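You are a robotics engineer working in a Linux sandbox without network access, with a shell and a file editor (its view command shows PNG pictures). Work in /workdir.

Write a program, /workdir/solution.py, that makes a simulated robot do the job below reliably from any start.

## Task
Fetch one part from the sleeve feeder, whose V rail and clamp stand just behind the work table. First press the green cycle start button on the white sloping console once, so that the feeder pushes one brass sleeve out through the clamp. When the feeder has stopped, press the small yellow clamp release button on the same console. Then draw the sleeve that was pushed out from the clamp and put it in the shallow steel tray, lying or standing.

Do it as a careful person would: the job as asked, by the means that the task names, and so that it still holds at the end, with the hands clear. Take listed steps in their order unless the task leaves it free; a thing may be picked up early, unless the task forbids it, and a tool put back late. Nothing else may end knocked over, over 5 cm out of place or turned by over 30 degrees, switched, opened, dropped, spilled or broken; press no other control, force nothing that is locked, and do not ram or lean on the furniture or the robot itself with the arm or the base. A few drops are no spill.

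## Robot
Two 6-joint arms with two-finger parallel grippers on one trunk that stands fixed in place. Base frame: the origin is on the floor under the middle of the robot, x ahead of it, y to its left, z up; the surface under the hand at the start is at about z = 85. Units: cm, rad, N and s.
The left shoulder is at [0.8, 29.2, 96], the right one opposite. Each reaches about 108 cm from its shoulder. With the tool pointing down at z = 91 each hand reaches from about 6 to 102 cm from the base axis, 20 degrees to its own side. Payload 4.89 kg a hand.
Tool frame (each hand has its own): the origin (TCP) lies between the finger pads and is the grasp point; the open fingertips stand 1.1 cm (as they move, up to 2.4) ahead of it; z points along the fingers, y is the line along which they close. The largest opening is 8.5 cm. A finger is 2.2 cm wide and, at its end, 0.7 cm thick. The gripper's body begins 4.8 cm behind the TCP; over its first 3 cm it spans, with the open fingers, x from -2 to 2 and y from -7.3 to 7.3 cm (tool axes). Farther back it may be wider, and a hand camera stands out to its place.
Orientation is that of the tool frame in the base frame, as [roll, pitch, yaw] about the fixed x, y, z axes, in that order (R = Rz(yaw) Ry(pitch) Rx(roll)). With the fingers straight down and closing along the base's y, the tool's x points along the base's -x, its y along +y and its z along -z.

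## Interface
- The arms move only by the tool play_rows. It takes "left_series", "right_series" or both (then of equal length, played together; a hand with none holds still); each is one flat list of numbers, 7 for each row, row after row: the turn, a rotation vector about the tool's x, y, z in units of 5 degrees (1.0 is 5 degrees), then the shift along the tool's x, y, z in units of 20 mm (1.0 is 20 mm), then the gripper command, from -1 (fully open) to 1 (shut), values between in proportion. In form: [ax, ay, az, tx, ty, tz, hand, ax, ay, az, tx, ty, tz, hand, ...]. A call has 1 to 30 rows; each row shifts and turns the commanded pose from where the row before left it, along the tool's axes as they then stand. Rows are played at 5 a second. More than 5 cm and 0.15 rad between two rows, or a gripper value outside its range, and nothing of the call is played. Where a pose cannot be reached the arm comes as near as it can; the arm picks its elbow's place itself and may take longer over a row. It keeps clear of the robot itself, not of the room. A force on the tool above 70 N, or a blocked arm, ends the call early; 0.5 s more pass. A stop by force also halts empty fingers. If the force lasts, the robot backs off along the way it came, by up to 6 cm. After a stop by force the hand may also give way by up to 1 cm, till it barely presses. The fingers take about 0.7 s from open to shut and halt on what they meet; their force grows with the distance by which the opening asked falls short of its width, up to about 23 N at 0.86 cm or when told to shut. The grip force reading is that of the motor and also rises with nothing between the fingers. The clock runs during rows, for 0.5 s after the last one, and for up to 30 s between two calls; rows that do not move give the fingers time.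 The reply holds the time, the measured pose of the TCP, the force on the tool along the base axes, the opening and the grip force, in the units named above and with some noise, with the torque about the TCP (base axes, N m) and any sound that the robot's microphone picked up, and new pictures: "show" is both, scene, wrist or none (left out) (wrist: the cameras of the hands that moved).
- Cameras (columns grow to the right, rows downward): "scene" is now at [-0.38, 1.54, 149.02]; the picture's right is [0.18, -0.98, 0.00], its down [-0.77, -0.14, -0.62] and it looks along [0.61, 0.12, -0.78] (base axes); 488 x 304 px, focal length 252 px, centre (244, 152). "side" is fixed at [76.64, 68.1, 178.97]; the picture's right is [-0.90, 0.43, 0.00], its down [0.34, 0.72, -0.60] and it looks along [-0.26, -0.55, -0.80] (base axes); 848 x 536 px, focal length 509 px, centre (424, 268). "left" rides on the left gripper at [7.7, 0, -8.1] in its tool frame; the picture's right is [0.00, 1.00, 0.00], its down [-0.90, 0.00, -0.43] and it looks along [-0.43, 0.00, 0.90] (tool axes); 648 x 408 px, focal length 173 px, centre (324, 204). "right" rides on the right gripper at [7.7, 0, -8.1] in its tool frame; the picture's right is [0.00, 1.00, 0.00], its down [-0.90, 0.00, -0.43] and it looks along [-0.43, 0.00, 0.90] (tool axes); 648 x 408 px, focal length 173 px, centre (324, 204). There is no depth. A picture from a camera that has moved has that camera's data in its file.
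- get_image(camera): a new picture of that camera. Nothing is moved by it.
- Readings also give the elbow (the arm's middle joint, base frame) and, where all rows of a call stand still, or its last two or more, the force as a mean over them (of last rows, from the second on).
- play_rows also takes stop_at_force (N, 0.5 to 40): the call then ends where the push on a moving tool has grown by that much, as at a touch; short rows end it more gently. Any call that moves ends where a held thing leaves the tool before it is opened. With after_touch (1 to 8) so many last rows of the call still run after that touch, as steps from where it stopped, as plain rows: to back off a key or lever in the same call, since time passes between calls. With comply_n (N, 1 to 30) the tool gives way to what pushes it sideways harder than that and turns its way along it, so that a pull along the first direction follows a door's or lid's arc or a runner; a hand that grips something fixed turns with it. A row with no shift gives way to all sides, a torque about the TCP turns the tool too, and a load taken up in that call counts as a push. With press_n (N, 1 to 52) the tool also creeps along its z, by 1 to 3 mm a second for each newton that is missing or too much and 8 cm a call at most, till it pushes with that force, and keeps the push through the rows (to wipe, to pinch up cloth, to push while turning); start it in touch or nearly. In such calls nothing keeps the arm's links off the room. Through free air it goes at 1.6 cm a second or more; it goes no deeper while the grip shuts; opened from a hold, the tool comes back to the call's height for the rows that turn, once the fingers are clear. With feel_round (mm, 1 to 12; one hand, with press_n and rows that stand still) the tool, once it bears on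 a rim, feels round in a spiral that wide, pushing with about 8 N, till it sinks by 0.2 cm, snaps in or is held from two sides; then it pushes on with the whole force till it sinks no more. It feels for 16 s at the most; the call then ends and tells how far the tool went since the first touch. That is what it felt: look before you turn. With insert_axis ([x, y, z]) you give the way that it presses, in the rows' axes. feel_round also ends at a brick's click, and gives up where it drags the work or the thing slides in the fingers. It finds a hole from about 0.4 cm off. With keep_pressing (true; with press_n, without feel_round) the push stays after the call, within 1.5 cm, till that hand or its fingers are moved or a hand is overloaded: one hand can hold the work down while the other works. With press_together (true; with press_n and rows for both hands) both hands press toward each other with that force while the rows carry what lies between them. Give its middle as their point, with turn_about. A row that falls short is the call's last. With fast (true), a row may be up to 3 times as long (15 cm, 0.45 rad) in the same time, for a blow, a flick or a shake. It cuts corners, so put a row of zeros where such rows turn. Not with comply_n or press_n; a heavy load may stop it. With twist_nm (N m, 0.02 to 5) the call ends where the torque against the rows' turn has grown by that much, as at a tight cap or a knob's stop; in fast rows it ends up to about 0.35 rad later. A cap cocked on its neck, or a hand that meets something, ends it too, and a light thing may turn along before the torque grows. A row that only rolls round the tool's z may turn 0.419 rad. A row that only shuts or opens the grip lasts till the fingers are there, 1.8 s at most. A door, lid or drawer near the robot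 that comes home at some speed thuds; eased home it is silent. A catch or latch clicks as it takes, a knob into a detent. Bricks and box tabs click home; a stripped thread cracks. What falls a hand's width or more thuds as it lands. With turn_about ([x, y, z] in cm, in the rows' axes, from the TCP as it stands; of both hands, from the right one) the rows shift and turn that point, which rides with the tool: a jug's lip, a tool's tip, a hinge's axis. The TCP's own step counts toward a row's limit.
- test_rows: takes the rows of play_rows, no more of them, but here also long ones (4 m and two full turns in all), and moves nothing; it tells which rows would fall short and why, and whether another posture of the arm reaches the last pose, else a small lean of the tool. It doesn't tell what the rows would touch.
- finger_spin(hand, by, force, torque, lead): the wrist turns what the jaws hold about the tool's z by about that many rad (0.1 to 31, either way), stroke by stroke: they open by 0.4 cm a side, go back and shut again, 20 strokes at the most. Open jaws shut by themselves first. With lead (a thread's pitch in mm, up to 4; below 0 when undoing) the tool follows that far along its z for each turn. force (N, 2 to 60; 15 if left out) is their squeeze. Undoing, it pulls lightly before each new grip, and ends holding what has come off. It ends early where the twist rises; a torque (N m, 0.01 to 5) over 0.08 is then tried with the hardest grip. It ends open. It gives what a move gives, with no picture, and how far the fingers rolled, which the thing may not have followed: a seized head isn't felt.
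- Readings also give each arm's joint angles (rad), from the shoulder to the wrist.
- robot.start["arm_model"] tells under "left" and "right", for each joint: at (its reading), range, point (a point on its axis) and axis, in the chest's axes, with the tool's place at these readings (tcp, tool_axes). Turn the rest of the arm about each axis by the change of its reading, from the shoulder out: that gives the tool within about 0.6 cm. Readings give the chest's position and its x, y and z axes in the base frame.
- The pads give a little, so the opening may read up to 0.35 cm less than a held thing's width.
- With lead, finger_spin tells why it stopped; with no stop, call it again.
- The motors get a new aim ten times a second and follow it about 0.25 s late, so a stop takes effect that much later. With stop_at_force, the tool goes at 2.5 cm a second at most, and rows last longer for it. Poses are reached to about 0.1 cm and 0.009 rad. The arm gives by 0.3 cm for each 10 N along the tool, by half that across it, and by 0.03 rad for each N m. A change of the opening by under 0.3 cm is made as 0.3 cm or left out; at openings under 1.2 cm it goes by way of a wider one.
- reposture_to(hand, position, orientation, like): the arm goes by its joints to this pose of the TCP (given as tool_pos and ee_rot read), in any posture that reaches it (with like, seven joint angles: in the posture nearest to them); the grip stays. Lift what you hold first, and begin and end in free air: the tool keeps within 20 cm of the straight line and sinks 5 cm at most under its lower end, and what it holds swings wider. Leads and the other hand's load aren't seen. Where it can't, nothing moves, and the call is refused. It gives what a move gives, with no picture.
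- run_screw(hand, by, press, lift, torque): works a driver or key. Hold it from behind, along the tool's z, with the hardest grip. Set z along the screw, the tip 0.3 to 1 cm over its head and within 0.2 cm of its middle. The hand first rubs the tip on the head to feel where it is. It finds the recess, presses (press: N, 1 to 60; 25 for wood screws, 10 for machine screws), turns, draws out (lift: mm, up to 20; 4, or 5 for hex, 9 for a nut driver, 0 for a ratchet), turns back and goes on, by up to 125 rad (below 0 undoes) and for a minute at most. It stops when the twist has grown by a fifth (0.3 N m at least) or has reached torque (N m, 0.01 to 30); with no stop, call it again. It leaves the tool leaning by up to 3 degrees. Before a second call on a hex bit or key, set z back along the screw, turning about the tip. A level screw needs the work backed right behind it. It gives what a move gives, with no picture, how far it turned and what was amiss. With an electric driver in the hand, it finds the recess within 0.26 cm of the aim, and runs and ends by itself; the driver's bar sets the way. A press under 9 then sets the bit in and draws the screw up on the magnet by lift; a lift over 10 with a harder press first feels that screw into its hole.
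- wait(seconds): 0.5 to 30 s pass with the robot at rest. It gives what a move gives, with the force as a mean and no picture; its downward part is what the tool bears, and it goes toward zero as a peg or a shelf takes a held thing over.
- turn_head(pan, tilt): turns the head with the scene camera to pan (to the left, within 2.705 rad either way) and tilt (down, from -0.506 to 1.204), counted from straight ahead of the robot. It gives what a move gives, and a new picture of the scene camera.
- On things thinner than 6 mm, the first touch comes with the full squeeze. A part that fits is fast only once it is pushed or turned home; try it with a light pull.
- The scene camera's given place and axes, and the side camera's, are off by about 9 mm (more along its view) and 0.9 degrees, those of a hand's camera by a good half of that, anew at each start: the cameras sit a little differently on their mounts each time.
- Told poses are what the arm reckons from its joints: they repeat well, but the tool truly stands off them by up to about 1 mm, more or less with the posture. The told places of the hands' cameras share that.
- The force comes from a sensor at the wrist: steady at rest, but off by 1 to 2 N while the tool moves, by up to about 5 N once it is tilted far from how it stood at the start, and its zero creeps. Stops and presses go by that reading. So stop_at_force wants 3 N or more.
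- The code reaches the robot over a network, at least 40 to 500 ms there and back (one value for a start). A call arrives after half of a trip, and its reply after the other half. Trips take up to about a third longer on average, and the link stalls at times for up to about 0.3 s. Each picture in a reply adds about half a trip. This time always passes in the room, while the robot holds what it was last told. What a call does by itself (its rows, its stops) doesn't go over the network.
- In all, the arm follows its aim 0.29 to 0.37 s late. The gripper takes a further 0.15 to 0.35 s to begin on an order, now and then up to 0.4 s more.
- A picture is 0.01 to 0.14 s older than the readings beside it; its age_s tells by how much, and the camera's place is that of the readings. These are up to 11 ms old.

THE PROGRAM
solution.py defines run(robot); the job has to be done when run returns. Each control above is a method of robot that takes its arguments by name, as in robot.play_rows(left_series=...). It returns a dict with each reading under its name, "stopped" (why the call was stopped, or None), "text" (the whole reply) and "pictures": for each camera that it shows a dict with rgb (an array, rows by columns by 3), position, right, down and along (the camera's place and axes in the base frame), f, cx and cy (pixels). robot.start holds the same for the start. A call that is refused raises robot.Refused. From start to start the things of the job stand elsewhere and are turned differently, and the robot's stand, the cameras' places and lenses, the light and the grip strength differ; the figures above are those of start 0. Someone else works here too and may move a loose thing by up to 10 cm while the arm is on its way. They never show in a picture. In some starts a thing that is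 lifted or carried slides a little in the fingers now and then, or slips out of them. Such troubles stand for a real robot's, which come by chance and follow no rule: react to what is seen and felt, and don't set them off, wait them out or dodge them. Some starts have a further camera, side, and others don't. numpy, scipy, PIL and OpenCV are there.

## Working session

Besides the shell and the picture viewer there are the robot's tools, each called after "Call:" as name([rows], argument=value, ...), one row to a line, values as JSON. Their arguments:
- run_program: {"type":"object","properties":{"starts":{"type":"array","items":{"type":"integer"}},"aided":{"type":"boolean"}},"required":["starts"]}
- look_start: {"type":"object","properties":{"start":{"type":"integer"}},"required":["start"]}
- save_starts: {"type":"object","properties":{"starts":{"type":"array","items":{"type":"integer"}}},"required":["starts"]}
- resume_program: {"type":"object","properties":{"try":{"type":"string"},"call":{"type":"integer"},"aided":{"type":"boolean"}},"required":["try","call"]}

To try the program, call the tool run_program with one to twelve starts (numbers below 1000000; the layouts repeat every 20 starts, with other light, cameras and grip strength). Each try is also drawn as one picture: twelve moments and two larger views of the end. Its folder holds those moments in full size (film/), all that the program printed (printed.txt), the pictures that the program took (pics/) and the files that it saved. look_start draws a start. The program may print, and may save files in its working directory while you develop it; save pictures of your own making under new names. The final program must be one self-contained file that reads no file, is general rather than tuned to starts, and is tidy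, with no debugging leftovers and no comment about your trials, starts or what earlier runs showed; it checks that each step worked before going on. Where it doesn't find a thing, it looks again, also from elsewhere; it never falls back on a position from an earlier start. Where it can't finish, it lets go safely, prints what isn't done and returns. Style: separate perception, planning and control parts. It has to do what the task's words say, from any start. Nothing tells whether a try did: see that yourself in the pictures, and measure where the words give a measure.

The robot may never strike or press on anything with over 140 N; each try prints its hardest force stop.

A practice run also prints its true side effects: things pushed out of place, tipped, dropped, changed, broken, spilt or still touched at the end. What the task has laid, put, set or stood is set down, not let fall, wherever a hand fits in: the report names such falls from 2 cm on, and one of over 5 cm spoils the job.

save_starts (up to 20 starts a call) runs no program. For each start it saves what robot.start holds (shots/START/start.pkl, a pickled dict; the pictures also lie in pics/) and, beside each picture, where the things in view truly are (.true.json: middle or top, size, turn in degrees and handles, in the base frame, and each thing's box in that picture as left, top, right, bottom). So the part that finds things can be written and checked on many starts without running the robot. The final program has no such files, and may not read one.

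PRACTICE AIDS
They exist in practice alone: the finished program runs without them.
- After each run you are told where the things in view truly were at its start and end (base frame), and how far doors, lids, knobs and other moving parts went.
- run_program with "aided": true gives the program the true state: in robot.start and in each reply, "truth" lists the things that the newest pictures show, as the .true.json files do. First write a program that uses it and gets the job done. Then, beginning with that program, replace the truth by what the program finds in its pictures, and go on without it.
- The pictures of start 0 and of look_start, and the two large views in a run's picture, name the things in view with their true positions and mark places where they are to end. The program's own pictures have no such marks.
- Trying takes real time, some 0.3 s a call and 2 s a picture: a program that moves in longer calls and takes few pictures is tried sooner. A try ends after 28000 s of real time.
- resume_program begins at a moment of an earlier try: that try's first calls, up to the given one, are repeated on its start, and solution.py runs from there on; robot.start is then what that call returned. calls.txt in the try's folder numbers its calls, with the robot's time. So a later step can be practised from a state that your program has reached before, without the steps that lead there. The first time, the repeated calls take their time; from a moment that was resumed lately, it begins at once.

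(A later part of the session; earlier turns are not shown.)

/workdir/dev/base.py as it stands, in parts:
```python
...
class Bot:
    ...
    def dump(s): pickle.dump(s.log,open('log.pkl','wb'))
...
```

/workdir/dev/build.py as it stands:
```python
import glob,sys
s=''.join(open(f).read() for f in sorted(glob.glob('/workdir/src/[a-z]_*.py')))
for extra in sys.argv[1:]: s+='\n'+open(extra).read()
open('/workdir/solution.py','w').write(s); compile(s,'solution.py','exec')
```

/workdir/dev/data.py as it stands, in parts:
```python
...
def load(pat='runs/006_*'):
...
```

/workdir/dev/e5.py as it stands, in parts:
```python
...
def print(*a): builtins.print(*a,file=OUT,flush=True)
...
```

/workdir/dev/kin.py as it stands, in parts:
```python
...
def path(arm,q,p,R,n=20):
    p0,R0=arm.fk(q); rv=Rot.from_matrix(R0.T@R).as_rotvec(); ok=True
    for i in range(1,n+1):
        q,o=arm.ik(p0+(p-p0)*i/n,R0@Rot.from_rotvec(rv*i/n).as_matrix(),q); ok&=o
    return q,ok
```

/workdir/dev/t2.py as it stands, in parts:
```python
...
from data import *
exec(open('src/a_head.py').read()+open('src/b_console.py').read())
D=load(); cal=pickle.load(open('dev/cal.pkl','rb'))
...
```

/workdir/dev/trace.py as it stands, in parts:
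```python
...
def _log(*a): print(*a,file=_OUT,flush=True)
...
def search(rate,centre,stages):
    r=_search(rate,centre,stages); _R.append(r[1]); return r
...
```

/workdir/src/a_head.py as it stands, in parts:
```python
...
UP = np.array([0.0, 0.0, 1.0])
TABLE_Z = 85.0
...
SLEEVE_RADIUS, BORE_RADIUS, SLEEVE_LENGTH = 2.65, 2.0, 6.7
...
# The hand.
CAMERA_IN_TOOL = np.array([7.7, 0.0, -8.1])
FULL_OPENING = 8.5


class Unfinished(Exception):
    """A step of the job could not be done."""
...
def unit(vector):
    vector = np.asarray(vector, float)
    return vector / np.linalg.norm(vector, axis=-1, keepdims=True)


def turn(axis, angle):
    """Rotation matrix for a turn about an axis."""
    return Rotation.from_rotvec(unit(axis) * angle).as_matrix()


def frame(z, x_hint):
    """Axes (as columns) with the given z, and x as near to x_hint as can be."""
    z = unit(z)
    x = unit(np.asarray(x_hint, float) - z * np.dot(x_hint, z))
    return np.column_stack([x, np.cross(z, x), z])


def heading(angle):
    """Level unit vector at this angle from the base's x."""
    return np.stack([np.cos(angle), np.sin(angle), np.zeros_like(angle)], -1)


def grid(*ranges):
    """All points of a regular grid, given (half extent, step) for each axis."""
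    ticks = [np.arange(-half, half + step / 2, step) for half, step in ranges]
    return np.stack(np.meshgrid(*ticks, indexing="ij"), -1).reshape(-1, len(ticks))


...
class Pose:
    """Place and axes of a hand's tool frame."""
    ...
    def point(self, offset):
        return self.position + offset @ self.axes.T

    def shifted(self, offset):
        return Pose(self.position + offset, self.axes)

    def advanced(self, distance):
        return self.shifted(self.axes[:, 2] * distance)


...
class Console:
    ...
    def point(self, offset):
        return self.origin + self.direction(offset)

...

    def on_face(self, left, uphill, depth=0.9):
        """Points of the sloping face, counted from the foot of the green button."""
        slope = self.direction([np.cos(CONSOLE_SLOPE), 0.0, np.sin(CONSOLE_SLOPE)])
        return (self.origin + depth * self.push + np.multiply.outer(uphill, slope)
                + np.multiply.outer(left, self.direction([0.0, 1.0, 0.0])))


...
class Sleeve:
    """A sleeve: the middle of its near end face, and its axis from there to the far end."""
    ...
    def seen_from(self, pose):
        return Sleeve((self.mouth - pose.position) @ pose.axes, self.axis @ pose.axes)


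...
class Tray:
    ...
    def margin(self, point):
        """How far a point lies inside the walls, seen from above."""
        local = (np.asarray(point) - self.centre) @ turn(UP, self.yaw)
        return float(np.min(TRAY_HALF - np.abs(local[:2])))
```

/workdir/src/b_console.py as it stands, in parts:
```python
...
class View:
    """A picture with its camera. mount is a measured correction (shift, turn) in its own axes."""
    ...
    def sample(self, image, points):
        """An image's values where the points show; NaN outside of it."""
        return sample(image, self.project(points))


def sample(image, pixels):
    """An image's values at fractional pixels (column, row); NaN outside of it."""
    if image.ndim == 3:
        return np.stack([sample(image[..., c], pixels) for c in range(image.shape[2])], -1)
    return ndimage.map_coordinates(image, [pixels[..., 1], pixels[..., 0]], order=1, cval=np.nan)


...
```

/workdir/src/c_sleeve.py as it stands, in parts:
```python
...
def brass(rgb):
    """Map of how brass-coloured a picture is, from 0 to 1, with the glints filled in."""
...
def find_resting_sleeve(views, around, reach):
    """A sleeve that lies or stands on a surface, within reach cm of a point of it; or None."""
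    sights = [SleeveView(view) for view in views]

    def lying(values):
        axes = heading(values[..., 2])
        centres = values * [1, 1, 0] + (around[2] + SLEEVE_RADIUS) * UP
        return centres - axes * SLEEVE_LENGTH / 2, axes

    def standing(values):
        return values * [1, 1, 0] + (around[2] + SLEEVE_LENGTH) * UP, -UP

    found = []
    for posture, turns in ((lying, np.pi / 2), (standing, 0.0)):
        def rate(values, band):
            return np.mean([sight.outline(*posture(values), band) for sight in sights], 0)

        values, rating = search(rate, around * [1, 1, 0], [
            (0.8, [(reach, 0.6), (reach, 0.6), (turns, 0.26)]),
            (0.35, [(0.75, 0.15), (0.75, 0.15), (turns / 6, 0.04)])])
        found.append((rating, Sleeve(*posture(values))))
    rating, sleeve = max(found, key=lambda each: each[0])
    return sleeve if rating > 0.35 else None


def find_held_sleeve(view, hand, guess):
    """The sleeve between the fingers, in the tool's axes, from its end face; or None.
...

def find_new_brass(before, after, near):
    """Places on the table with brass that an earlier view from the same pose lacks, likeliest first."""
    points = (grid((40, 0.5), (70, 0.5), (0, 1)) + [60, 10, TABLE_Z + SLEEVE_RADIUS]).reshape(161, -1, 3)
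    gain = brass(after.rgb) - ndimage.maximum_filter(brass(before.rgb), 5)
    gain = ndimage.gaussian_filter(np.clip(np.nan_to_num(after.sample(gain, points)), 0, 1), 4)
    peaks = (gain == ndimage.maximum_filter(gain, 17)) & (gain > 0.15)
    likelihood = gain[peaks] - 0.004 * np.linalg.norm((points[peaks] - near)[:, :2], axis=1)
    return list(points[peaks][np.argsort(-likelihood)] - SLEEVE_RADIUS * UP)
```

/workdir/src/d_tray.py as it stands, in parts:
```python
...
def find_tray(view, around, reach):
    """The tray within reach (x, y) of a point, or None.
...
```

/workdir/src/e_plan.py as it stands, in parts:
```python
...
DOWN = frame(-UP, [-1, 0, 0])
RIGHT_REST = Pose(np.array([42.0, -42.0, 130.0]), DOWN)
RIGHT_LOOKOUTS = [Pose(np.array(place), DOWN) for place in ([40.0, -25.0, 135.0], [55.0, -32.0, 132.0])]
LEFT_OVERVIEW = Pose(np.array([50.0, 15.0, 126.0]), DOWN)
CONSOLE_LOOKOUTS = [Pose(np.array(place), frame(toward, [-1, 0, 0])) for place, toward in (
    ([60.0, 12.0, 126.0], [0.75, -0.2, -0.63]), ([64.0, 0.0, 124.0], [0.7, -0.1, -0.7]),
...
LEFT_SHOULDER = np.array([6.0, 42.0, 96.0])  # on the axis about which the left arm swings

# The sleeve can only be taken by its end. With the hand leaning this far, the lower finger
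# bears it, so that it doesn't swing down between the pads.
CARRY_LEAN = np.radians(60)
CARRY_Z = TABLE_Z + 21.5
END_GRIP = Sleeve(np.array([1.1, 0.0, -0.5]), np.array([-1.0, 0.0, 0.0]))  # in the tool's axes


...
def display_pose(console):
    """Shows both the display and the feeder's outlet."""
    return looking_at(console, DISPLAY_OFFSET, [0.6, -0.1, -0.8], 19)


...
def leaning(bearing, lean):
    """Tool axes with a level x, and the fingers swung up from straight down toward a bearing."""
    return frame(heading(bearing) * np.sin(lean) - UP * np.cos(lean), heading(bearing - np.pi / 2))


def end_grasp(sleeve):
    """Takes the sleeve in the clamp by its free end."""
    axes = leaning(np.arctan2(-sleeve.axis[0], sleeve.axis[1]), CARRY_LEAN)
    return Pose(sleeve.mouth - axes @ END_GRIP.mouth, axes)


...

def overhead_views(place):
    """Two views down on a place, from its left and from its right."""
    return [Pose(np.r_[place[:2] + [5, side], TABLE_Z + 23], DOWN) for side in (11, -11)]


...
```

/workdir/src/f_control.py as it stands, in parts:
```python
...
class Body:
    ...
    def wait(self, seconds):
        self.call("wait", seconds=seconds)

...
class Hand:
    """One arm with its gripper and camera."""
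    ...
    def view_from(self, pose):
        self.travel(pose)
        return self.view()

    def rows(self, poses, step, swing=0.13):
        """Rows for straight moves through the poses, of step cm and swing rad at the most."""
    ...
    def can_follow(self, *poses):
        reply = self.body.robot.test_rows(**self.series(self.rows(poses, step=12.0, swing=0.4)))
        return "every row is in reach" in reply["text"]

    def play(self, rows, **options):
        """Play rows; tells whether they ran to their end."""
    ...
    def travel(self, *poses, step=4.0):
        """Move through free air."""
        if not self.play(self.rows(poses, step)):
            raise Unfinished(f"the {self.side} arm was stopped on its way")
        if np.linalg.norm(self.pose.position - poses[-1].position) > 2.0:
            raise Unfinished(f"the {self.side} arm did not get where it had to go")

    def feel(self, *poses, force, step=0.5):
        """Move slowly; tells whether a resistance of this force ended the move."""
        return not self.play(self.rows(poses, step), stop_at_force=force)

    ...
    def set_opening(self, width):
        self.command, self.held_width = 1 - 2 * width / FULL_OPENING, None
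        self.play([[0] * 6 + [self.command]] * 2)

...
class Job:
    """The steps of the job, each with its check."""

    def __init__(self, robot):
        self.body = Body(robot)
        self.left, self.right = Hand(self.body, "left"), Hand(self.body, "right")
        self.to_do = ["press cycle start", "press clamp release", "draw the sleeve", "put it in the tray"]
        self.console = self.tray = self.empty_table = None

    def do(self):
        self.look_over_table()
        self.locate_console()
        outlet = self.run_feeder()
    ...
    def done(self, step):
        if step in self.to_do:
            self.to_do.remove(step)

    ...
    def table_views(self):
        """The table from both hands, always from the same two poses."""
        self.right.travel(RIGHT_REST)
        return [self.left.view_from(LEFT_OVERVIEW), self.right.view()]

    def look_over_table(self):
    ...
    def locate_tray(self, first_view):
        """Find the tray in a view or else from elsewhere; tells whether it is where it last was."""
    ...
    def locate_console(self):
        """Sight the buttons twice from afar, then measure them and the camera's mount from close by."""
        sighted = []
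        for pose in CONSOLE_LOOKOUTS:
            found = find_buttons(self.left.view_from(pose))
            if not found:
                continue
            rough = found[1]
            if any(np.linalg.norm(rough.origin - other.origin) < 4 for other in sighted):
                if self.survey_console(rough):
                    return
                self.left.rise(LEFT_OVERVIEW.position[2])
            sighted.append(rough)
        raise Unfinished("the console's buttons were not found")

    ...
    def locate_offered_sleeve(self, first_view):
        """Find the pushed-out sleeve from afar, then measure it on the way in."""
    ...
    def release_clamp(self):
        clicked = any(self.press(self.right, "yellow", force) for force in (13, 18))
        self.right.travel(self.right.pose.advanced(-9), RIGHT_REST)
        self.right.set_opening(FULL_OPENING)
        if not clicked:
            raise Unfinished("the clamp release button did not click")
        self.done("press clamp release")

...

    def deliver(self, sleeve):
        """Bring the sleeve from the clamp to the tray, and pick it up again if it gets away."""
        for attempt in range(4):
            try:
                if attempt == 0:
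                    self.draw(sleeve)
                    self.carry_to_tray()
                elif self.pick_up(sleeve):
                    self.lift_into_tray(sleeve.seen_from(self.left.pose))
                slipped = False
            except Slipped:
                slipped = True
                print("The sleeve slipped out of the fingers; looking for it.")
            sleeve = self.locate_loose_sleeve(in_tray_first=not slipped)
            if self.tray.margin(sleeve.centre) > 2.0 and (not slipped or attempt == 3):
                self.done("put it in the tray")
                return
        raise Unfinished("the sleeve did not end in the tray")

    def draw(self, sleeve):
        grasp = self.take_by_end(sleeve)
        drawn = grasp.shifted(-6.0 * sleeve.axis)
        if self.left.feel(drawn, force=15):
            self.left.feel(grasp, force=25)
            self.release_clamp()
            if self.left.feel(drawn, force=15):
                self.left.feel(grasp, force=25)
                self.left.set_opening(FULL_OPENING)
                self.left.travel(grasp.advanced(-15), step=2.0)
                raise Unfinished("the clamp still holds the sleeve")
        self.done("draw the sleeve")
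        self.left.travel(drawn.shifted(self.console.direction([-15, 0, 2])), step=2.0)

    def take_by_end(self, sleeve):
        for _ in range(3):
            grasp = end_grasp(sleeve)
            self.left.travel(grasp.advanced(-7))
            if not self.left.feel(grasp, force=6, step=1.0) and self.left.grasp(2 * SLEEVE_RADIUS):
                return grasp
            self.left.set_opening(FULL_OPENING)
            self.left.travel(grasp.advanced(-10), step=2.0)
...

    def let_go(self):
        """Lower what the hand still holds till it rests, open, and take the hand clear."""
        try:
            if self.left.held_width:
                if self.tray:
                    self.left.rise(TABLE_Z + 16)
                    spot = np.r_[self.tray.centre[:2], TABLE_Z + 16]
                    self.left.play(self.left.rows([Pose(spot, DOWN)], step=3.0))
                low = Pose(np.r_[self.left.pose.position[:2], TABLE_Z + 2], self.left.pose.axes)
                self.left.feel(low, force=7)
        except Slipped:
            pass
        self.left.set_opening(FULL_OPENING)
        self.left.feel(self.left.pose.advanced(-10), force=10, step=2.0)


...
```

View /workdir/dev/s.png

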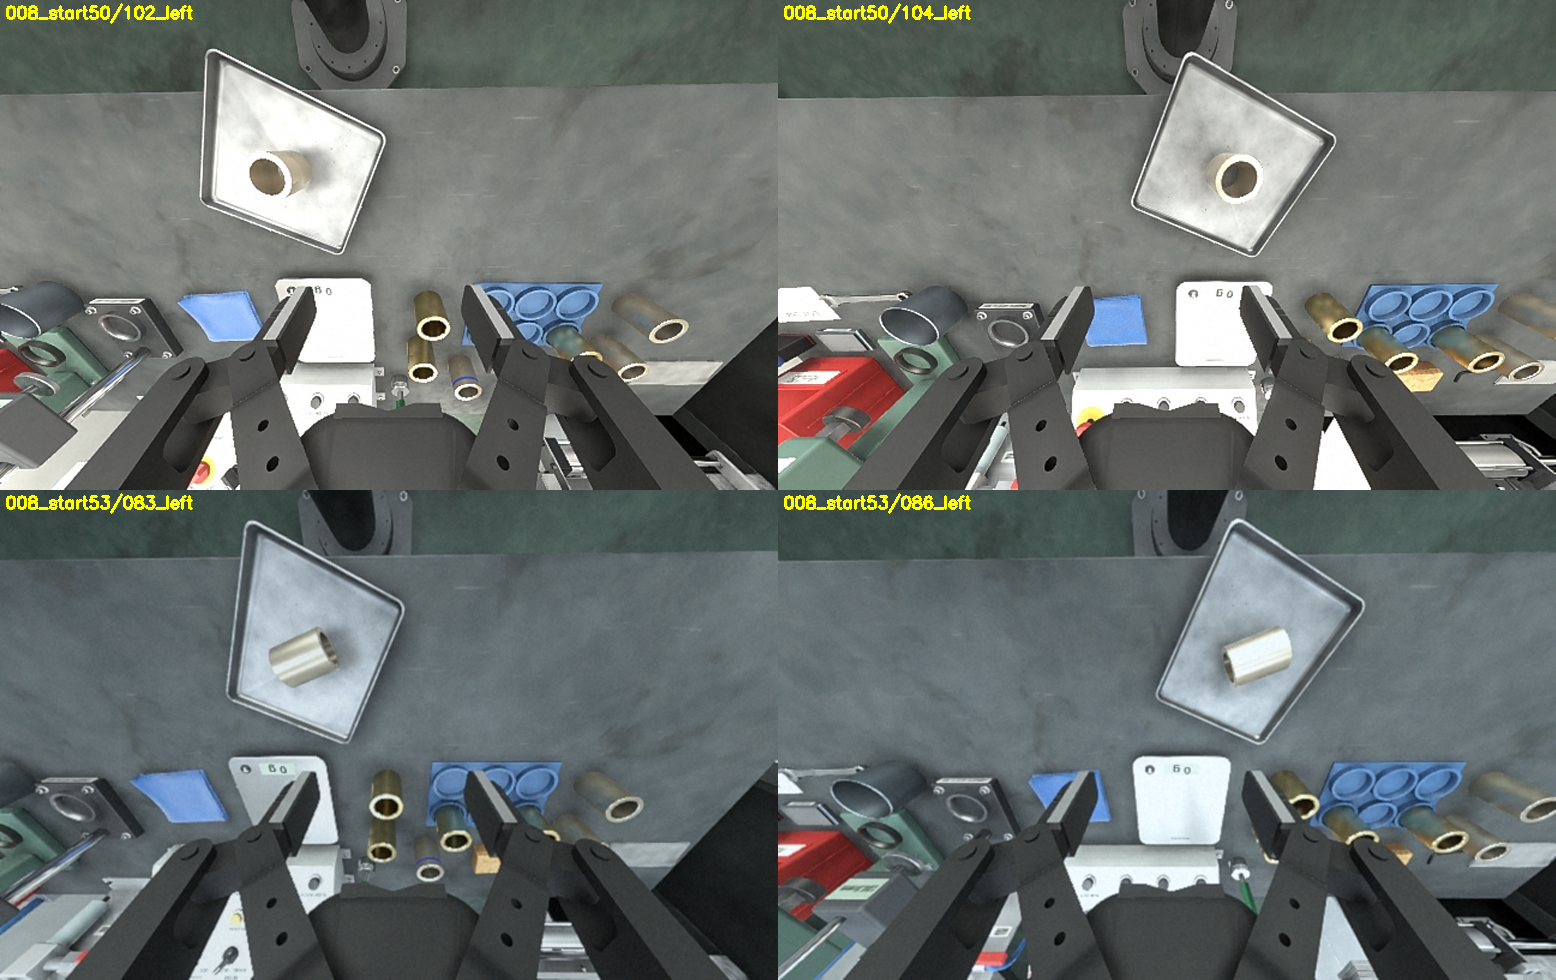

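```bash
cd /workdir; cp -r src dev/src_v2; python - <<'E'
import re
p='src/e_plan.py'; s=open(p).read()
s=s.replace('''LEFT_OVERVIEW = Pose(np.array([50.0, 15.0, 126.0]), DOWN)
''','''OVERVIEW_Z = 126.0
LEFT_OVERVIEWS = [Pose(np.array([50.0, 15.0, OVERVIEW_Z]), DOWN),
                  Pose(np.array([66.0, 18.0, OVERVIEW_Z]), frame([0.2, 0, -1], [-1, 0, 0]))]
''')
s=s.replace('''# The sleeve can only be taken by its end. With the hand leaning this far, the lower finger
# bears it, so that it doesn't swing down between the pads.
CARRY_LEAN = np.radians(60)
CARRY_Z = TABLE_Z + 21.5
''','''# The sleeve can only be taken by its end. With the hand leaning this far, the lower finger
# bears it, so that it doesn't swing down between the pads.
GRASP_LEAN, CARRY_LEAN = np.radians([60, 80])
CARRY_Z = TABLE_Z + 23
LANDING_GAP = 1.5  # from this height on, the hand feels for the tray's floor
''')
s=s.replace("sleeve.axis[1]), CARRY_LEAN)","sleeve.axis[1]), GRASP_LEAN)")
i=s.index('def overhead_views')
s=s[:i]+'''def backing_off(drawn):
    """From in front of the clamp back over the table, turning the lower finger under the load."""
    axes = drawn.axes @ turn([1, 0, 0], GRASP_LEAN - CARRY_LEAN)
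    ahead = unit(axes[:, 2] * [1, 1, 0])
    return [Pose(np.r_[(drawn.position - back * ahead)[:2], CARRY_Z], axes) for back in (5, 15)]


def outward(place):
    """The level way from the left arm's swing axis to a place."""
    return (place - LEFT_SHOULDER) * [1, 1, 0]


def reaching_out(direction, lean):
    """Tool axes that lean from straight down toward a level direction, with the camera behind."""
    return frame(unit(direction) * np.sin(lean) - UP * np.cos(lean), -direction)


def overhead_views(place):
    """Two views down on a place, from its left and from its right."""
    axes = reaching_out(outward(place), np.clip((np.linalg.norm(outward(place)) - 45) / 100, 0, 0.45))
    return [Pose(place + axes @ [-5, side, -24], axes) for side in (11, -11)]


def top_grasps(sleeve, console):
    """Ways to take a loose sleeve from above, as (pose, width between the pads), the best first."""
    if sleeve.standing:
        holds = [(heading(angle), 1.5, 2 * SLEEVE_RADIUS) for angle in np.radians([90, 45, 135, 0])]
    else:
        holds = [(sleeve.axis, 1.3, SLEEVE_LENGTH), (np.cross(sleeve.axis, UP), 0.3, 2 * SLEEVE_RADIUS)]
    grasps = []
    for lean, (closing, height, width) in product((0.0, 0.35), holds):
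        across = np.cross(closing, UP)
        axes = reaching_out(across * np.copysign(1, across @ outward(sleeve.centre)), lean)
        grasps.append((Pose(sleeve.centre + height * UP, axes), width))
    return sorted(grasps, key=lambda grasp: any(map(console.covers, grasp[0].point(KNUCKLES))))


def over(held, spot, axes, gap):
    """Hand pose at which the held sleeve clears a spot on a level surface by gap cm."""
    rise = abs(np.dot(axes[2], held.axis))
    height = SLEEVE_RADIUS * np.sqrt(max(1 - rise ** 2, 0)) + SLEEVE_LENGTH / 2 * rise
    return Pose(spot + (height + gap) * UP - axes @ held.centre, axes)


# A route is a list of poses: the first shows the tray, the last is LANDING_GAP over its floor.

def end_grip_routes(held, tray):
    """Routes for a sleeve held by its end; the first keep the wrist away from the trunk.

    The hand rights itself only at the last, and makes up for a swing of the sleeve in the pads.
    """
    swing = np.degrees(np.arctan2(held.axis[2], -held.axis[0]))
    if swing < 55:
        pitch, stages = -min(swing, 25), ((72, 13), (52, 6), (45, 2.6), (22, 2), (0, LANDING_GAP))
    else:
        pitch, stages = min(90 - swing, 30), ((60, 14), (0, 10), (0, LANDING_GAP))
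    levelled = turn([0, 1, 0], np.radians(pitch))
    way = outward(tray.centre)
    for bearing in np.arctan2(way[1], way[0]) - np.radians([110, 125, 95, 80, 140, 60, 30]):
        lookout = Pose(np.r_[(tray.centre - 16 * heading(bearing))[:2], CARRY_Z], leaning(bearing, CARRY_LEAN))
        yield [lookout, *(over(held, tray.centre, leaning(bearing, np.radians(lean)) @ levelled, gap)
                          for lean, gap in stages)]


def top_grip_routes(held, tray, axes):
    """Routes for a sleeve picked up from above, which may only turn about the vertical."""
    for angle in np.radians([0, -35, 35, -70, 70, -105, 105]):
        poses = [over(held, tray.centre, turn(UP, angle) @ axes, gap) for gap in (17, 10, 4, LANDING_GAP)]
        yield [poses[0].shifted(-5 * poses[0].axes[:, 0] * [1, 1, 0]), *poses[1:]]
'''
open(p,'w').write(s)

p='src/a_head.py'; s=open(p).read()
s=s.replace('''CAMERA_IN_TOOL = np.array([7.7, 0.0, -8.1])
''','''CAMERA_IN_TOOL = np.array([7.7, 0.0, -8.1])
KNUCKLES = np.array([[0.0, 7.3, -4.8], [0.0, -7.3, -4.8]])
''')
s=s.replace('''    def on_face(self''','''    def covers(self, point):
        """Whether a point lies over or under its housing."""
        ahead, left, _ = (point - self.origin) @ turn(UP, self.yaw)
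        return ahead > -8.5 and -36.0 < left < 5.0

    def on_face(self''')
open(p,'w').write(s)

p='src/f_control.py'; s=open(p).read()
s=s.replace('''        """The table from both hands, always from the same two poses."""
        self.right.travel(RIGHT_REST)
        return [self.left.view_from(LEFT_OVERVIEW), self.right.view()]
''','''        """The table from both hands, always from the same poses."""
        self.right.travel(RIGHT_REST)
        return [*(self.left.view_from(pose) for pose in LEFT_OVERVIEWS), self.right.view()]
''')
s=s.replace("self.left.rise(LEFT_OVERVIEW.position[2])","self.left.rise(OVERVIEW_Z)")
i=s.index('    def deliver('); j=s.index('    def let_go(')
s=s[:i]+'''    def deliver(self, sleeve):
        """Bring the sleeve from the clamp to the tray, and pick it up again if it gets away."""
        for attempt in range(self.ATTEMPTS):
            placed = False
            try:
                if attempt == 0:
                    self.draw(sleeve)
                    placed = self.carry(END_GRIP, by_end=True)
                else:
                    held = self.pick_up(sleeve)
                    placed = held is not None and self.carry(held, by_end=False)
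            except Slipped:
                print("The sleeve slipped out of the fingers; looking for it.")
            sleeve = self.locate_loose_sleeve(placed)
            if self.tray.margin(sleeve.centre) > 2.0 and (placed or attempt == self.ATTEMPTS - 1):
                self.done("put it in the tray")
                return
        raise Unfinished("the sleeve did not end in the tray")

    def draw(self, sleeve):
        grasp = self.take_by_end(sleeve)
        drawn = grasp.shifted(-6.0 * sleeve.axis)
        if self.left.feel(drawn, force=15):
            self.left.feel(grasp, force=25)
            self.release_clamp()
            if self.left.feel(drawn, force=15):
                self.left.feel(grasp, force=25)
                self.left.set_opening(FULL_OPENING)
                self.left.travel(grasp.advanced(-15), step=2.0)
                raise Unfinished("the clamp still holds the sleeve")
        self.done("draw the sleeve")
        self.left.travel(*backing_off(drawn), step=2.0)

    def take_by_end(self, sleeve):
        for _ in range(3):
            grasp = end_grasp(sleeve)
            self.left.travel(grasp.advanced(-7))
            if not self.left.feel(grasp, force=6, step=1.0) and self.left.grasp(2 * SLEEVE_RADIUS):
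                return grasp
            self.left.set_opening(FULL_OPENING)
            self.left.travel(grasp.advanced(-10), step=2.0)
            sleeve = self.locate_offered_sleeve(self.left.view_from(display_pose(self.console)))
        raise Unfinished("the sleeve could not be grasped")

    def carry(self, held, by_end):
        """Bring the held sleeve near the tray, look at both once more, and set it down."""
        for _ in range(4):
            self.left.travel(self.route(held, by_end)[0], step=3.0)
            view = self.left.view()
            if by_end:
                held = find_held_sleeve(view, self.left.pose, END_GRIP) or held
            if self.locate_tray(view) and self.set_down(self.route(held, by_end)):
                return True
        raise Unfinished("the sleeve could not be set down in the tray")

    def route(self, held, by_end):
        routes = end_grip_routes(held, self.tray) if by_end else top_grip_routes(held, self.tray, self.left.pose.axes)
        for route in routes:
            if self.left.can_follow(*route):
                return route
        raise Unfinished("the tray is out of reach")

    def set_down(self, route):
        """Go down a route, feel for the tray's floor and let go there.

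        Backs out with the sleeve and returns False if the floor isn't where it should be.
        """
        self.left.travel(*route[:3], step=2.5)
        too_early = self.left.feel(*route[3:], force=10)
        if not too_early and self.left.feel(route[-1].shifted(-2 * LANDING_GAP * UP), force=7, step=0.25):
            self.left.set_opening(min(self.left.width + 2.0, FULL_OPENING))
            return True
        self.left.travel(route[2], route[1], step=2.0)
        return False

    def locate_loose_sleeve(self, placed):
        """Find the sleeve in the tray, or wherever brass has turned up on the table."""
        last_place = self.left.pose.position
        self.left.rise(CARRY_Z)
        self.left.set_opening(FULL_OPENING)
        if placed:
            sleeve = self.inspect(self.tray.centre, reach=9)
            if sleeve and self.tray.margin(sleeve.centre) > 0:
                return sleeve
        for _ in range(2):
            self.body.wait(3.0)
            views = self.table_views()
            self.locate_tray(views[0])
            for place in find_new_brass(self.empty_table, views, last_place)[:3]:
                sleeve = self.inspect(place, reach=4.2)
                if sleeve:
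                    return sleeve
        raise Unfinished("the sleeve got away and was not found again")

    def inspect(self, place, reach):
        """Look closely for a sleeve at rest near a place."""
        views = [self.left.view_from(pose) for pose in overhead_views(place) if self.left.can_follow(pose)]
        if len(views) < 2:
            return None
        if self.tray.margin(place) > -5:
            self.tray = find_tray(views[-1], self.tray.centre, (12, 12)) or self.tray
        return find_resting_sleeve(views, place, reach)

    def pick_up(self, sleeve):
        """Grasp a loose sleeve from above and lift it. Returns it in the tool's axes, or None."""
        grasps = [(pose, width) for pose, width in top_grasps(sleeve, self.console)
                  if self.left.can_follow(pose.advanced(-17), pose)]
        if not grasps:
            raise Unfinished("the sleeve lies out of reach")
        for pose, width in grasps:
            self.left.travel(pose.advanced(-17), pose.advanced(-11))
            blocked = self.left.feel(pose, force=5)
            if not blocked and self.left.grasp(width):
                self.left.travel(pose.advanced(-17), step=2.0)
                return sleeve.seen_from(pose)
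            self.left.set_opening(FULL_OPENING)
            self.left.travel(pose.advanced(-17), step=2.0)
            if not blocked:
                break
        return None

'''+s[j:]
s=s.replace('''    """The steps of the job, each with its check."""
''','''    """The steps of the job, each with its check."""

    ATTEMPTS = 5
''')
open(p,'w').write(s)

p='src/c_sleeve.py'; s=open(p).read()
i=s.index('def find_new_brass')
s=s[:i]+'''def find_new_brass(befores, afters, near):
    """Places on the table with brass that earlier views from the same poses lack, likeliest first."""
    points = (grid((40, 0.5), (70, 0.5), (0, 1)) + [60, 10, TABLE_Z + SLEEVE_RADIUS]).reshape(161, -1, 3)
    gain = 0.0
    for before, after in zip(befores, afters):
        added = np.maximum(brass(after.rgb) - ndimage.maximum_filter(brass(before.rgb), 5), 0)
        gain = gain + ndimage.gaussian_filter(np.nan_to_num(after.sample(added, points)), 4)
    peaks = (gain == ndimage.maximum_filter(gain, 17)) & (gain > 0.15)
    likelihood = gain[peaks] - 0.004 * np.linalg.norm((points[peaks] - near)[:, :2], axis=1)
    return list(points[peaks][np.argsort(-likelihood)] - SLEEVE_RADIUS * UP)
'''
s=s.replace('''        centres = values * [1, 1, 0] + (around[2] + SLEEVE_RADIUS) * UP
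        return centres - axes * SLEEVE_LENGTH / 2, axes
''','''        return values[..., :3] + SLEEVE_RADIUS * UP - axes * SLEEVE_LENGTH / 2, axes
''').replace("axes = heading(values[..., 2])","axes = heading(values[..., 3])")
s=s.replace("return values * [1, 1, 0] + (around[2] + SLEEVE_LENGTH) * UP, -UP","return values[..., :3] + SLEEVE_LENGTH * UP, -UP")
s=s.replace('''search(rate, around * [1, 1, 0], [
            (0.8, [(reach, 0.6), (reach, 0.6), (turns, 0.26)]),
            (0.35, [(0.75, 0.15), (0.75, 0.15), (turns / 6, 0.04)])])''','''search(rate, np.r_[around[:2], TABLE_Z + 1.2, 0], [
            (0.8, [(reach, 0.7), (reach, 0.7), (0.8, 1.6), (turns, 0.26)]),
            (0.35, [(0.8, 0.2), (0.8, 0.2), (1.2, 0.3), (turns / 6, 0.065)])])''')
s=s.replace("return sleeve if rating > 0.35 else None","return sleeve if rating > 0.22 else None")
open(p,'w').write(s)
E
cat > dev/x_drop.py <<'E'
# development: deliberate drops, with the truth logged
import pickle as _pk2, random as _rnd
_LOG=[]
_view=Hand.view
def _v(self):
    r=self.body.robot.get_image(camera=self.side); v=View(r['pictures'][self.side],self.mount); v.truth=r.get('truth'); return v
Hand.view=_v
def _pack(v): return dict(picture=v.picture,origin=v.origin,axes=v.axes,truth=getattr(v,'truth',None))
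def _tr(v): return [(t['centre'],t['yaw'],t['tilt']) for t in (v.truth or []) if t['name']=='brass sleeve']
_frs=find_resting_sleeve
def find_resting_sleeve(views,place,reach):
    r=_frs(views,place,reach); _LOG.append(('rest',[_pack(v) for v in views],place,reach,r and (r.mouth,r.axis)))
    _log('    centre',r and r.centre,'TRUE',_tr(views[0])); _pk2.dump(_LOG,open('log.pkl','wb')); return r
_fnb=find_new_brass
def find_new_brass(b,a,near):
    r=_fnb(b,a,near); _LOG.append(('new',[_pack(v) for v in b],[_pack(v) for v in a],near,r))
    _log('    TRUE',_tr(a[0]) or _tr(a[1])); _pk2.dump(_LOG,open('log.pkl','wb')); return r
_carry=Job.carry; _N=[0]
def _c3(self,held,by_end):
    if _N[0]<DROPS:
        _N[0]+=1
        rng=np.random.default_rng(int(abs(self.left.mount[0])*1e6)+_N[0])
        start=self.console.point([-2,19,0]); goal=self.tray.centre+[12,4,0]
        f=rng.uniform(0,1); p=np.r_[(start*(1-f)+goal*f)[:2]+rng.normal(0,3,2),CARRY_Z if by_end else 104]
        tgt=Pose(p,turn(UP,-f*1.0)@self.left.pose.axes if by_end else reaching_out(outward(p),0.3)@turn(UP,rng.uniform(-1,1)))
        self.left.play(self.left.rows([tgt],3.0)); _log('DROP at',self.left.pose.position)
        self.left.set_opening(FULL_OPENING)
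        if by_end: self.left.play(self.left.rows([self.left.pose.advanced(-5)],3.0))
        raise Slipped
    return _carry(self,held,by_end)
Job.carry=_c3
DROPS=2
E
python dev/build.py dev/trace.py dev/x_drop.py; python - <<'E'
import sys; sys.path.insert(0,'/workdir')
import numpy as np, solution as S
np.set_printoptions(precision=3,suppress=True)
G=S.end_grasp(S.Sleeve(np.array([93.5,28,104.8]),np.array([0,1.,0])))
print(S.backing_off(G)[1].axes, S.leaning(0,S.CARRY_LEAN))
E
```

```text
[[ 0.    -0.766  0.643]
 [-1.    -0.    -0.   ]
 [ 0.    -0.643 -0.766]] [[ 0.    -0.174  0.985]
 [-1.    -0.     0.   ]
 [ 0.    -0.985 -0.174]]
```

```bash
cd /workdir; sed -i 's/turn(\[1, 0, 0\], GRASP_LEAN - CARRY_LEAN)/turn([1, 0, 0], CARRY_LEAN - GRASP_LEAN)/' src/e_plan.py; python dev/build.py dev/trace.py dev/x_drop.py; python - <<'E'
import sys; sys.path.insert(0,'/workdir')
import numpy as np, solution as S
G=S.end_grasp(S.Sleeve(np.array([93.5,28,104.8]),np.array([0,1.,0])))
print(np.allclose(S.backing_off(G)[1].axes, S.leaning(0,S.CARRY_LEAN)),[p.position for p in S.backing_off(G)])
E
```

```text
True [array([ 88.93,  29.1 , 108.  ]), array([ 78.93,  29.1 , 108.  ])]
```

Call:
run_program(starts=[42,20,31], aided=true)

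```text
start 42: the program ran to its end; ended at 218 s after 123 calls; force stops 0; side effects: rail sleeve was dropped, not set down; picture: runs/014_start42/film.png
truly, at the start (base frame, cm): cycle start button middle [92.5, -1.8, 95.8], slid to -0.0 (shut 0.0, open 0.4); clamp release button middle [92.5, -17.0, 95.8], slid to -0.0 (shut 0.0, open 0.4); brass sleeve middle [103.5, 33.3, 104.8], turned -180.0 degrees; blank tray top [45.6, -17.1, 85.4], turned 178.0 degrees; gauge plunger middle [71.0, -46.0, 105.2], slid to -0.0 (shut 0.0, open 5.2); steel tray middle [45.6, -17.1, 86.1], turned 178.0 degrees; turned brass sleeve middle [67.0, 13.0, 88.3], turned 20.0 degrees; cleaning cloth middle [71.0, -27.0, 85.3], its own corners [[64.3, -21.1, 85.1], [64.2, -21.7, 85.3], [64.6, -21.6, 85.4], [64.9, -21.2, 85.6]], 27% lying open; parts scale tare button middle [62.9, -11.5, 86.9], slid to -0.0 (shut 0.0, open 0.2); offcut tin middle [66.0, -58.5, 88.0], turned -90.0 degrees
truly, at the end (base frame, cm): cycle start button middle [92.5, -1.8, 95.8], slid to -0.0 (shut 0.0, open 0.4); clamp release button middle [92.5, -17.0, 95.8], slid to -0.0 (shut 0.0, open 0.4); brass sleeve middle [45.1, -17.3, 88.1], turned -169.0 degrees; blank tray top [45.6, -17.1, 85.4], turned 178.0 degrees; steel tray middle [45.6, -17.1, 86.1], turned 178.0 degrees; parts scale tare button middle [62.9, -11.5, 86.9], slid to -0.0 (shut 0.0, open 0.2); gauge plunger middle [71.0, -46.0, 105.2], slid to -0.0 (shut 0.0, open 5.2); cleaning cloth middle [71.0, -27.0, 85.3], its own corners [[64.3, -21.1, 85.1], [64.2, -21.7, 85.3], [64.6, -21.6, 85.4], [64.9, -21.2, 85.6]], 27% lying open
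truly, parts that move: cycle start button slides from 0 (shut) to 4 (open) mm: -0 at the start, -0 to -0 on the way, -0 at the end; clamp release button slides from 0 (shut) to 4 (open) mm: -0 at the start, -0 to -0 on the way, -0 at the end; gauge plunger slides from 0 (shut) to 52 (open) mm: -0 at the start, -0 to -0 on the way, -0 at the end; parts scale tare button slides from 0 (shut) to 2 (open) mm: -0 at the start, -0 to -0 on the way, -0 at the end; clamp pad slides from 0 (shut) to 8 (open) mm: 0 at the start, 0 to 3.5 on the way, 0 at the end; slide back button slides from 0 (shut) to 4 (open) mm: -0 at the start, -0 to -0 on the way, -0 at the end; slide out button slides from 0 (shut) to 4 (open) mm: -0 at the start, -0 to -0 on the way, -0 at the end; clamp button slides from 0 (shut) to 4 (open) mm: -0 at the start, -0 to -0 on the way, -0 at the end
The sleeve slipped out of the fingers; looking for it.
The sleeve slipped out of the fingers; looking for it.
Done: the sleeve is in the tray.

start 20: the program ran to its end; ended at 260 s after 147 calls; force stops 0; side effects: sanding block was pushed out of place; rail sleeve was dropped, not set down; brass sleeve was let fall 12 cm into its place; picture: runs/014_start20/film.png
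truly, at the start (base frame, cm): cycle start button middle [82.5, 3.2, 95.8], slid to -0.0 (shut 0.0, open 0.4); clamp release button middle [82.5, -12.0, 95.8], slid to -0.0 (shut 0.0, open 0.4); brass sleeve middle [93.5, 38.3, 104.8], turned -180.0 degrees; blank tray top [33.5, 27.1, 85.4], turned 91.0 degrees; gauge plunger middle [61.0, -41.0, 105.2], slid to -0.0 (shut 0.0, open 5.2)
truly, at the end (base frame, cm): cycle start button middle [82.5, 3.2, 95.8], slid to -0.0 (shut 0.0, open 0.4); clamp release button middle [82.5, -12.0, 95.8], slid to -0.0 (shut 0.0, open 0.4); brass sleeve middle [35.4, 45.9, 88.3], turned 7.0 degrees; blank tray top [33.5, 27.1, 85.4], turned 91.0 degrees; sanding block middle [34.8, 24.1, 86.9], turned -64.0 degrees; steel tray middle [33.5, 27.1, 86.1], turned 91.0 degrees; gauge plunger middle [61.0, -41.0, 105.2], slid to -0.0 (shut 0.0, open 5.2); turned brass sleeve middle [57.0, 18.0, 88.3], turned 20.0 degrees; parts scale tare button middle [52.9, -6.5, 86.9], slid to -0.0 (shut 0.0, open 0.2); parts scale middle [61.5, -1.0, 85.9], turned -90.0 degrees; turned brass sleeve middle [64.4, 30.0, 88.9], turned -27.0 degrees; press lever middle [70.7, -67.6, 114.8], turned to -0.0 degrees (shut 0.0, open 80.0); turned brass sleeve middle [68.5, 17.0, 88.3], turned 67.0 degrees; pocket tray middle [60.5, 37.5, 85.8], turned -90.0 degrees; press ram middle [69.0, -63.0, 103.0], slid to 0.0 (shut 0.0, open 3.6)
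truly, parts that move: cycle start button slides from 0 (shut) to 4 (open) mm: -0 at the start, -0 to -0 on the way, -0 at the end; clamp release button slides from 0 (shut) to 4 (open) mm: -0 at the start, -0 to -0 on the way, -0 at the end; gauge plunger slides from 0 (shut) to 52 (open) mm: -0 at the start, -0 to -0 on the way, -0 at the end; press lever turns from 0 (shut) to 80 (open) degrees: -0 at the start, -0 to -0 on the way, -0 at the end; press ram slides from 0 (shut) to 36 (open) mm: 0 at the start, 0 to 0 on the way, 0 at the end; parts scale tare button slides from 0 (shut) to 2 (open) mm: -0 at the start, -0 to -0 on the way, -0 at the end; slide back button slides from 0 (shut) to 4 (open) mm: -0 at the start, -0 to -0 on the way, -0 at the end; clamp pad slides from 0 (shut) to 8 (open) mm: 0 at the start, 0 to 3.5 on the way, -0 at the end
The sleeve slipped out of the fingers; looking for it.
The sleeve slipped out of the fingers; looking for it.
The sleeve slipped out of the fingers; looking for it.
Done: the sleeve is in the tray.

start 31: the program ran to its end; ended at 211 s after 132 calls; force stops 0; side effects: sanding block was pushed out of place; rail sleeve was dropped, not set down; sanding block was dropped, not set down; picture: runs/014_start31/film.png
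truly, at the start (base frame, cm): cycle start button middle [92.5, 8.2, 95.8], slid to -0.0 (shut 0.0, open 0.4); clamp release button middle [92.5, -7.0, 95.8], slid to -0.0 (shut 0.0, open 0.4); brass sleeve middle [103.5, 43.3, 104.8], turned 180.0 degrees; blank tray top [43.3, 31.6, 85.4], turned -13.0 degrees; turned brass sleeve middle [67.0, 23.0, 88.3], turned 20.0 degrees; steel tray middle [43.3, 31.6, 86.1], turned -13.0 degrees; turned brass sleeve middle [74.4, 35.0, 88.9], turned -27.0 degrees; pocket tray middle [70.5, 42.5, 85.8], turned -90.0 degrees; turned brass sleeve middle [78.5, 22.0, 88.3], turned 67.0 degrees
truly, at the end (base frame, cm): cycle start button middle [92.5, 8.2, 95.8], slid to -0.0 (shut 0.0, open 0.4); clamp release button middle [92.5, -7.0, 95.8], slid to -0.0 (shut 0.0, open 0.4); brass sleeve middle [90.6, 53.5, 87.7], turned -99.0 degrees; blank tray top [43.3, 31.6, 85.4], turned -13.0 degrees; sanding block middle [39.7, 32.7, 86.9], turned -9.0 degrees; steel tray middle [43.3, 31.6, 86.1], turned -13.0 degrees; turned brass sleeve middle [67.0, 23.0, 88.3], turned 20.0 degrees; parts scale tare button middle [62.9, -1.5, 86.9], slid to -0.0 (shut 0.0, open 0.2); gauge plunger middle [71.0, -36.0, 105.2], slid to -0.0 (shut 0.0, open 5.2); turned brass sleeve middle [74.4, 35.0, 88.9], turned -27.0 degrees; parts scale middle [71.5, 4.0, 85.9], turned -90.0 degrees; turned brass sleeve middle [78.5, 22.0, 88.3], turned 67.0 degrees; pocket tray middle [70.5, 42.5, 85.8], turned -90.0 degrees
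truly, parts that move: cycle start button slides from 0 (shut) to 4 (open) mm: -0 at the start, -0 to -0 on the way, -0 at the end; clamp release button slides from 0 (shut) to 4 (open) mm: -0 at the start, -0 to -0 on the way, -0 at the end; gauge plunger slides from 0 (shut) to 52 (open) mm: -0 at the start, -0 to -0 on the way, -0 at the end; parts scale tare button slides from 0 (shut) to 2 (open) mm: -0 at the start, -0 to -0 on the way, -0 at the end; slide back button slides from 0 (shut) to 4 (open) mm: -0 at the start, -0 to -0 on the way, -0 at the end; slide out button slides from 0 (shut) to 4 (open) mm: -0 at the start, -0 to -0 on the way, -0 at the end; clamp button slides from 0 (shut) to 4 (open) mm: -0 at the start, -0 to -0 on the way, -0 at the end; ram back button slides from 0 (shut) to 4 (open) mm: -0 at the start, -0 to -0 on the way, -0 at the end
The sleeve slipped out of the fingers; looking for it.
The sleeve slipped out of the fingers; looking for it.
Done: the sleeve is in the tray.
```

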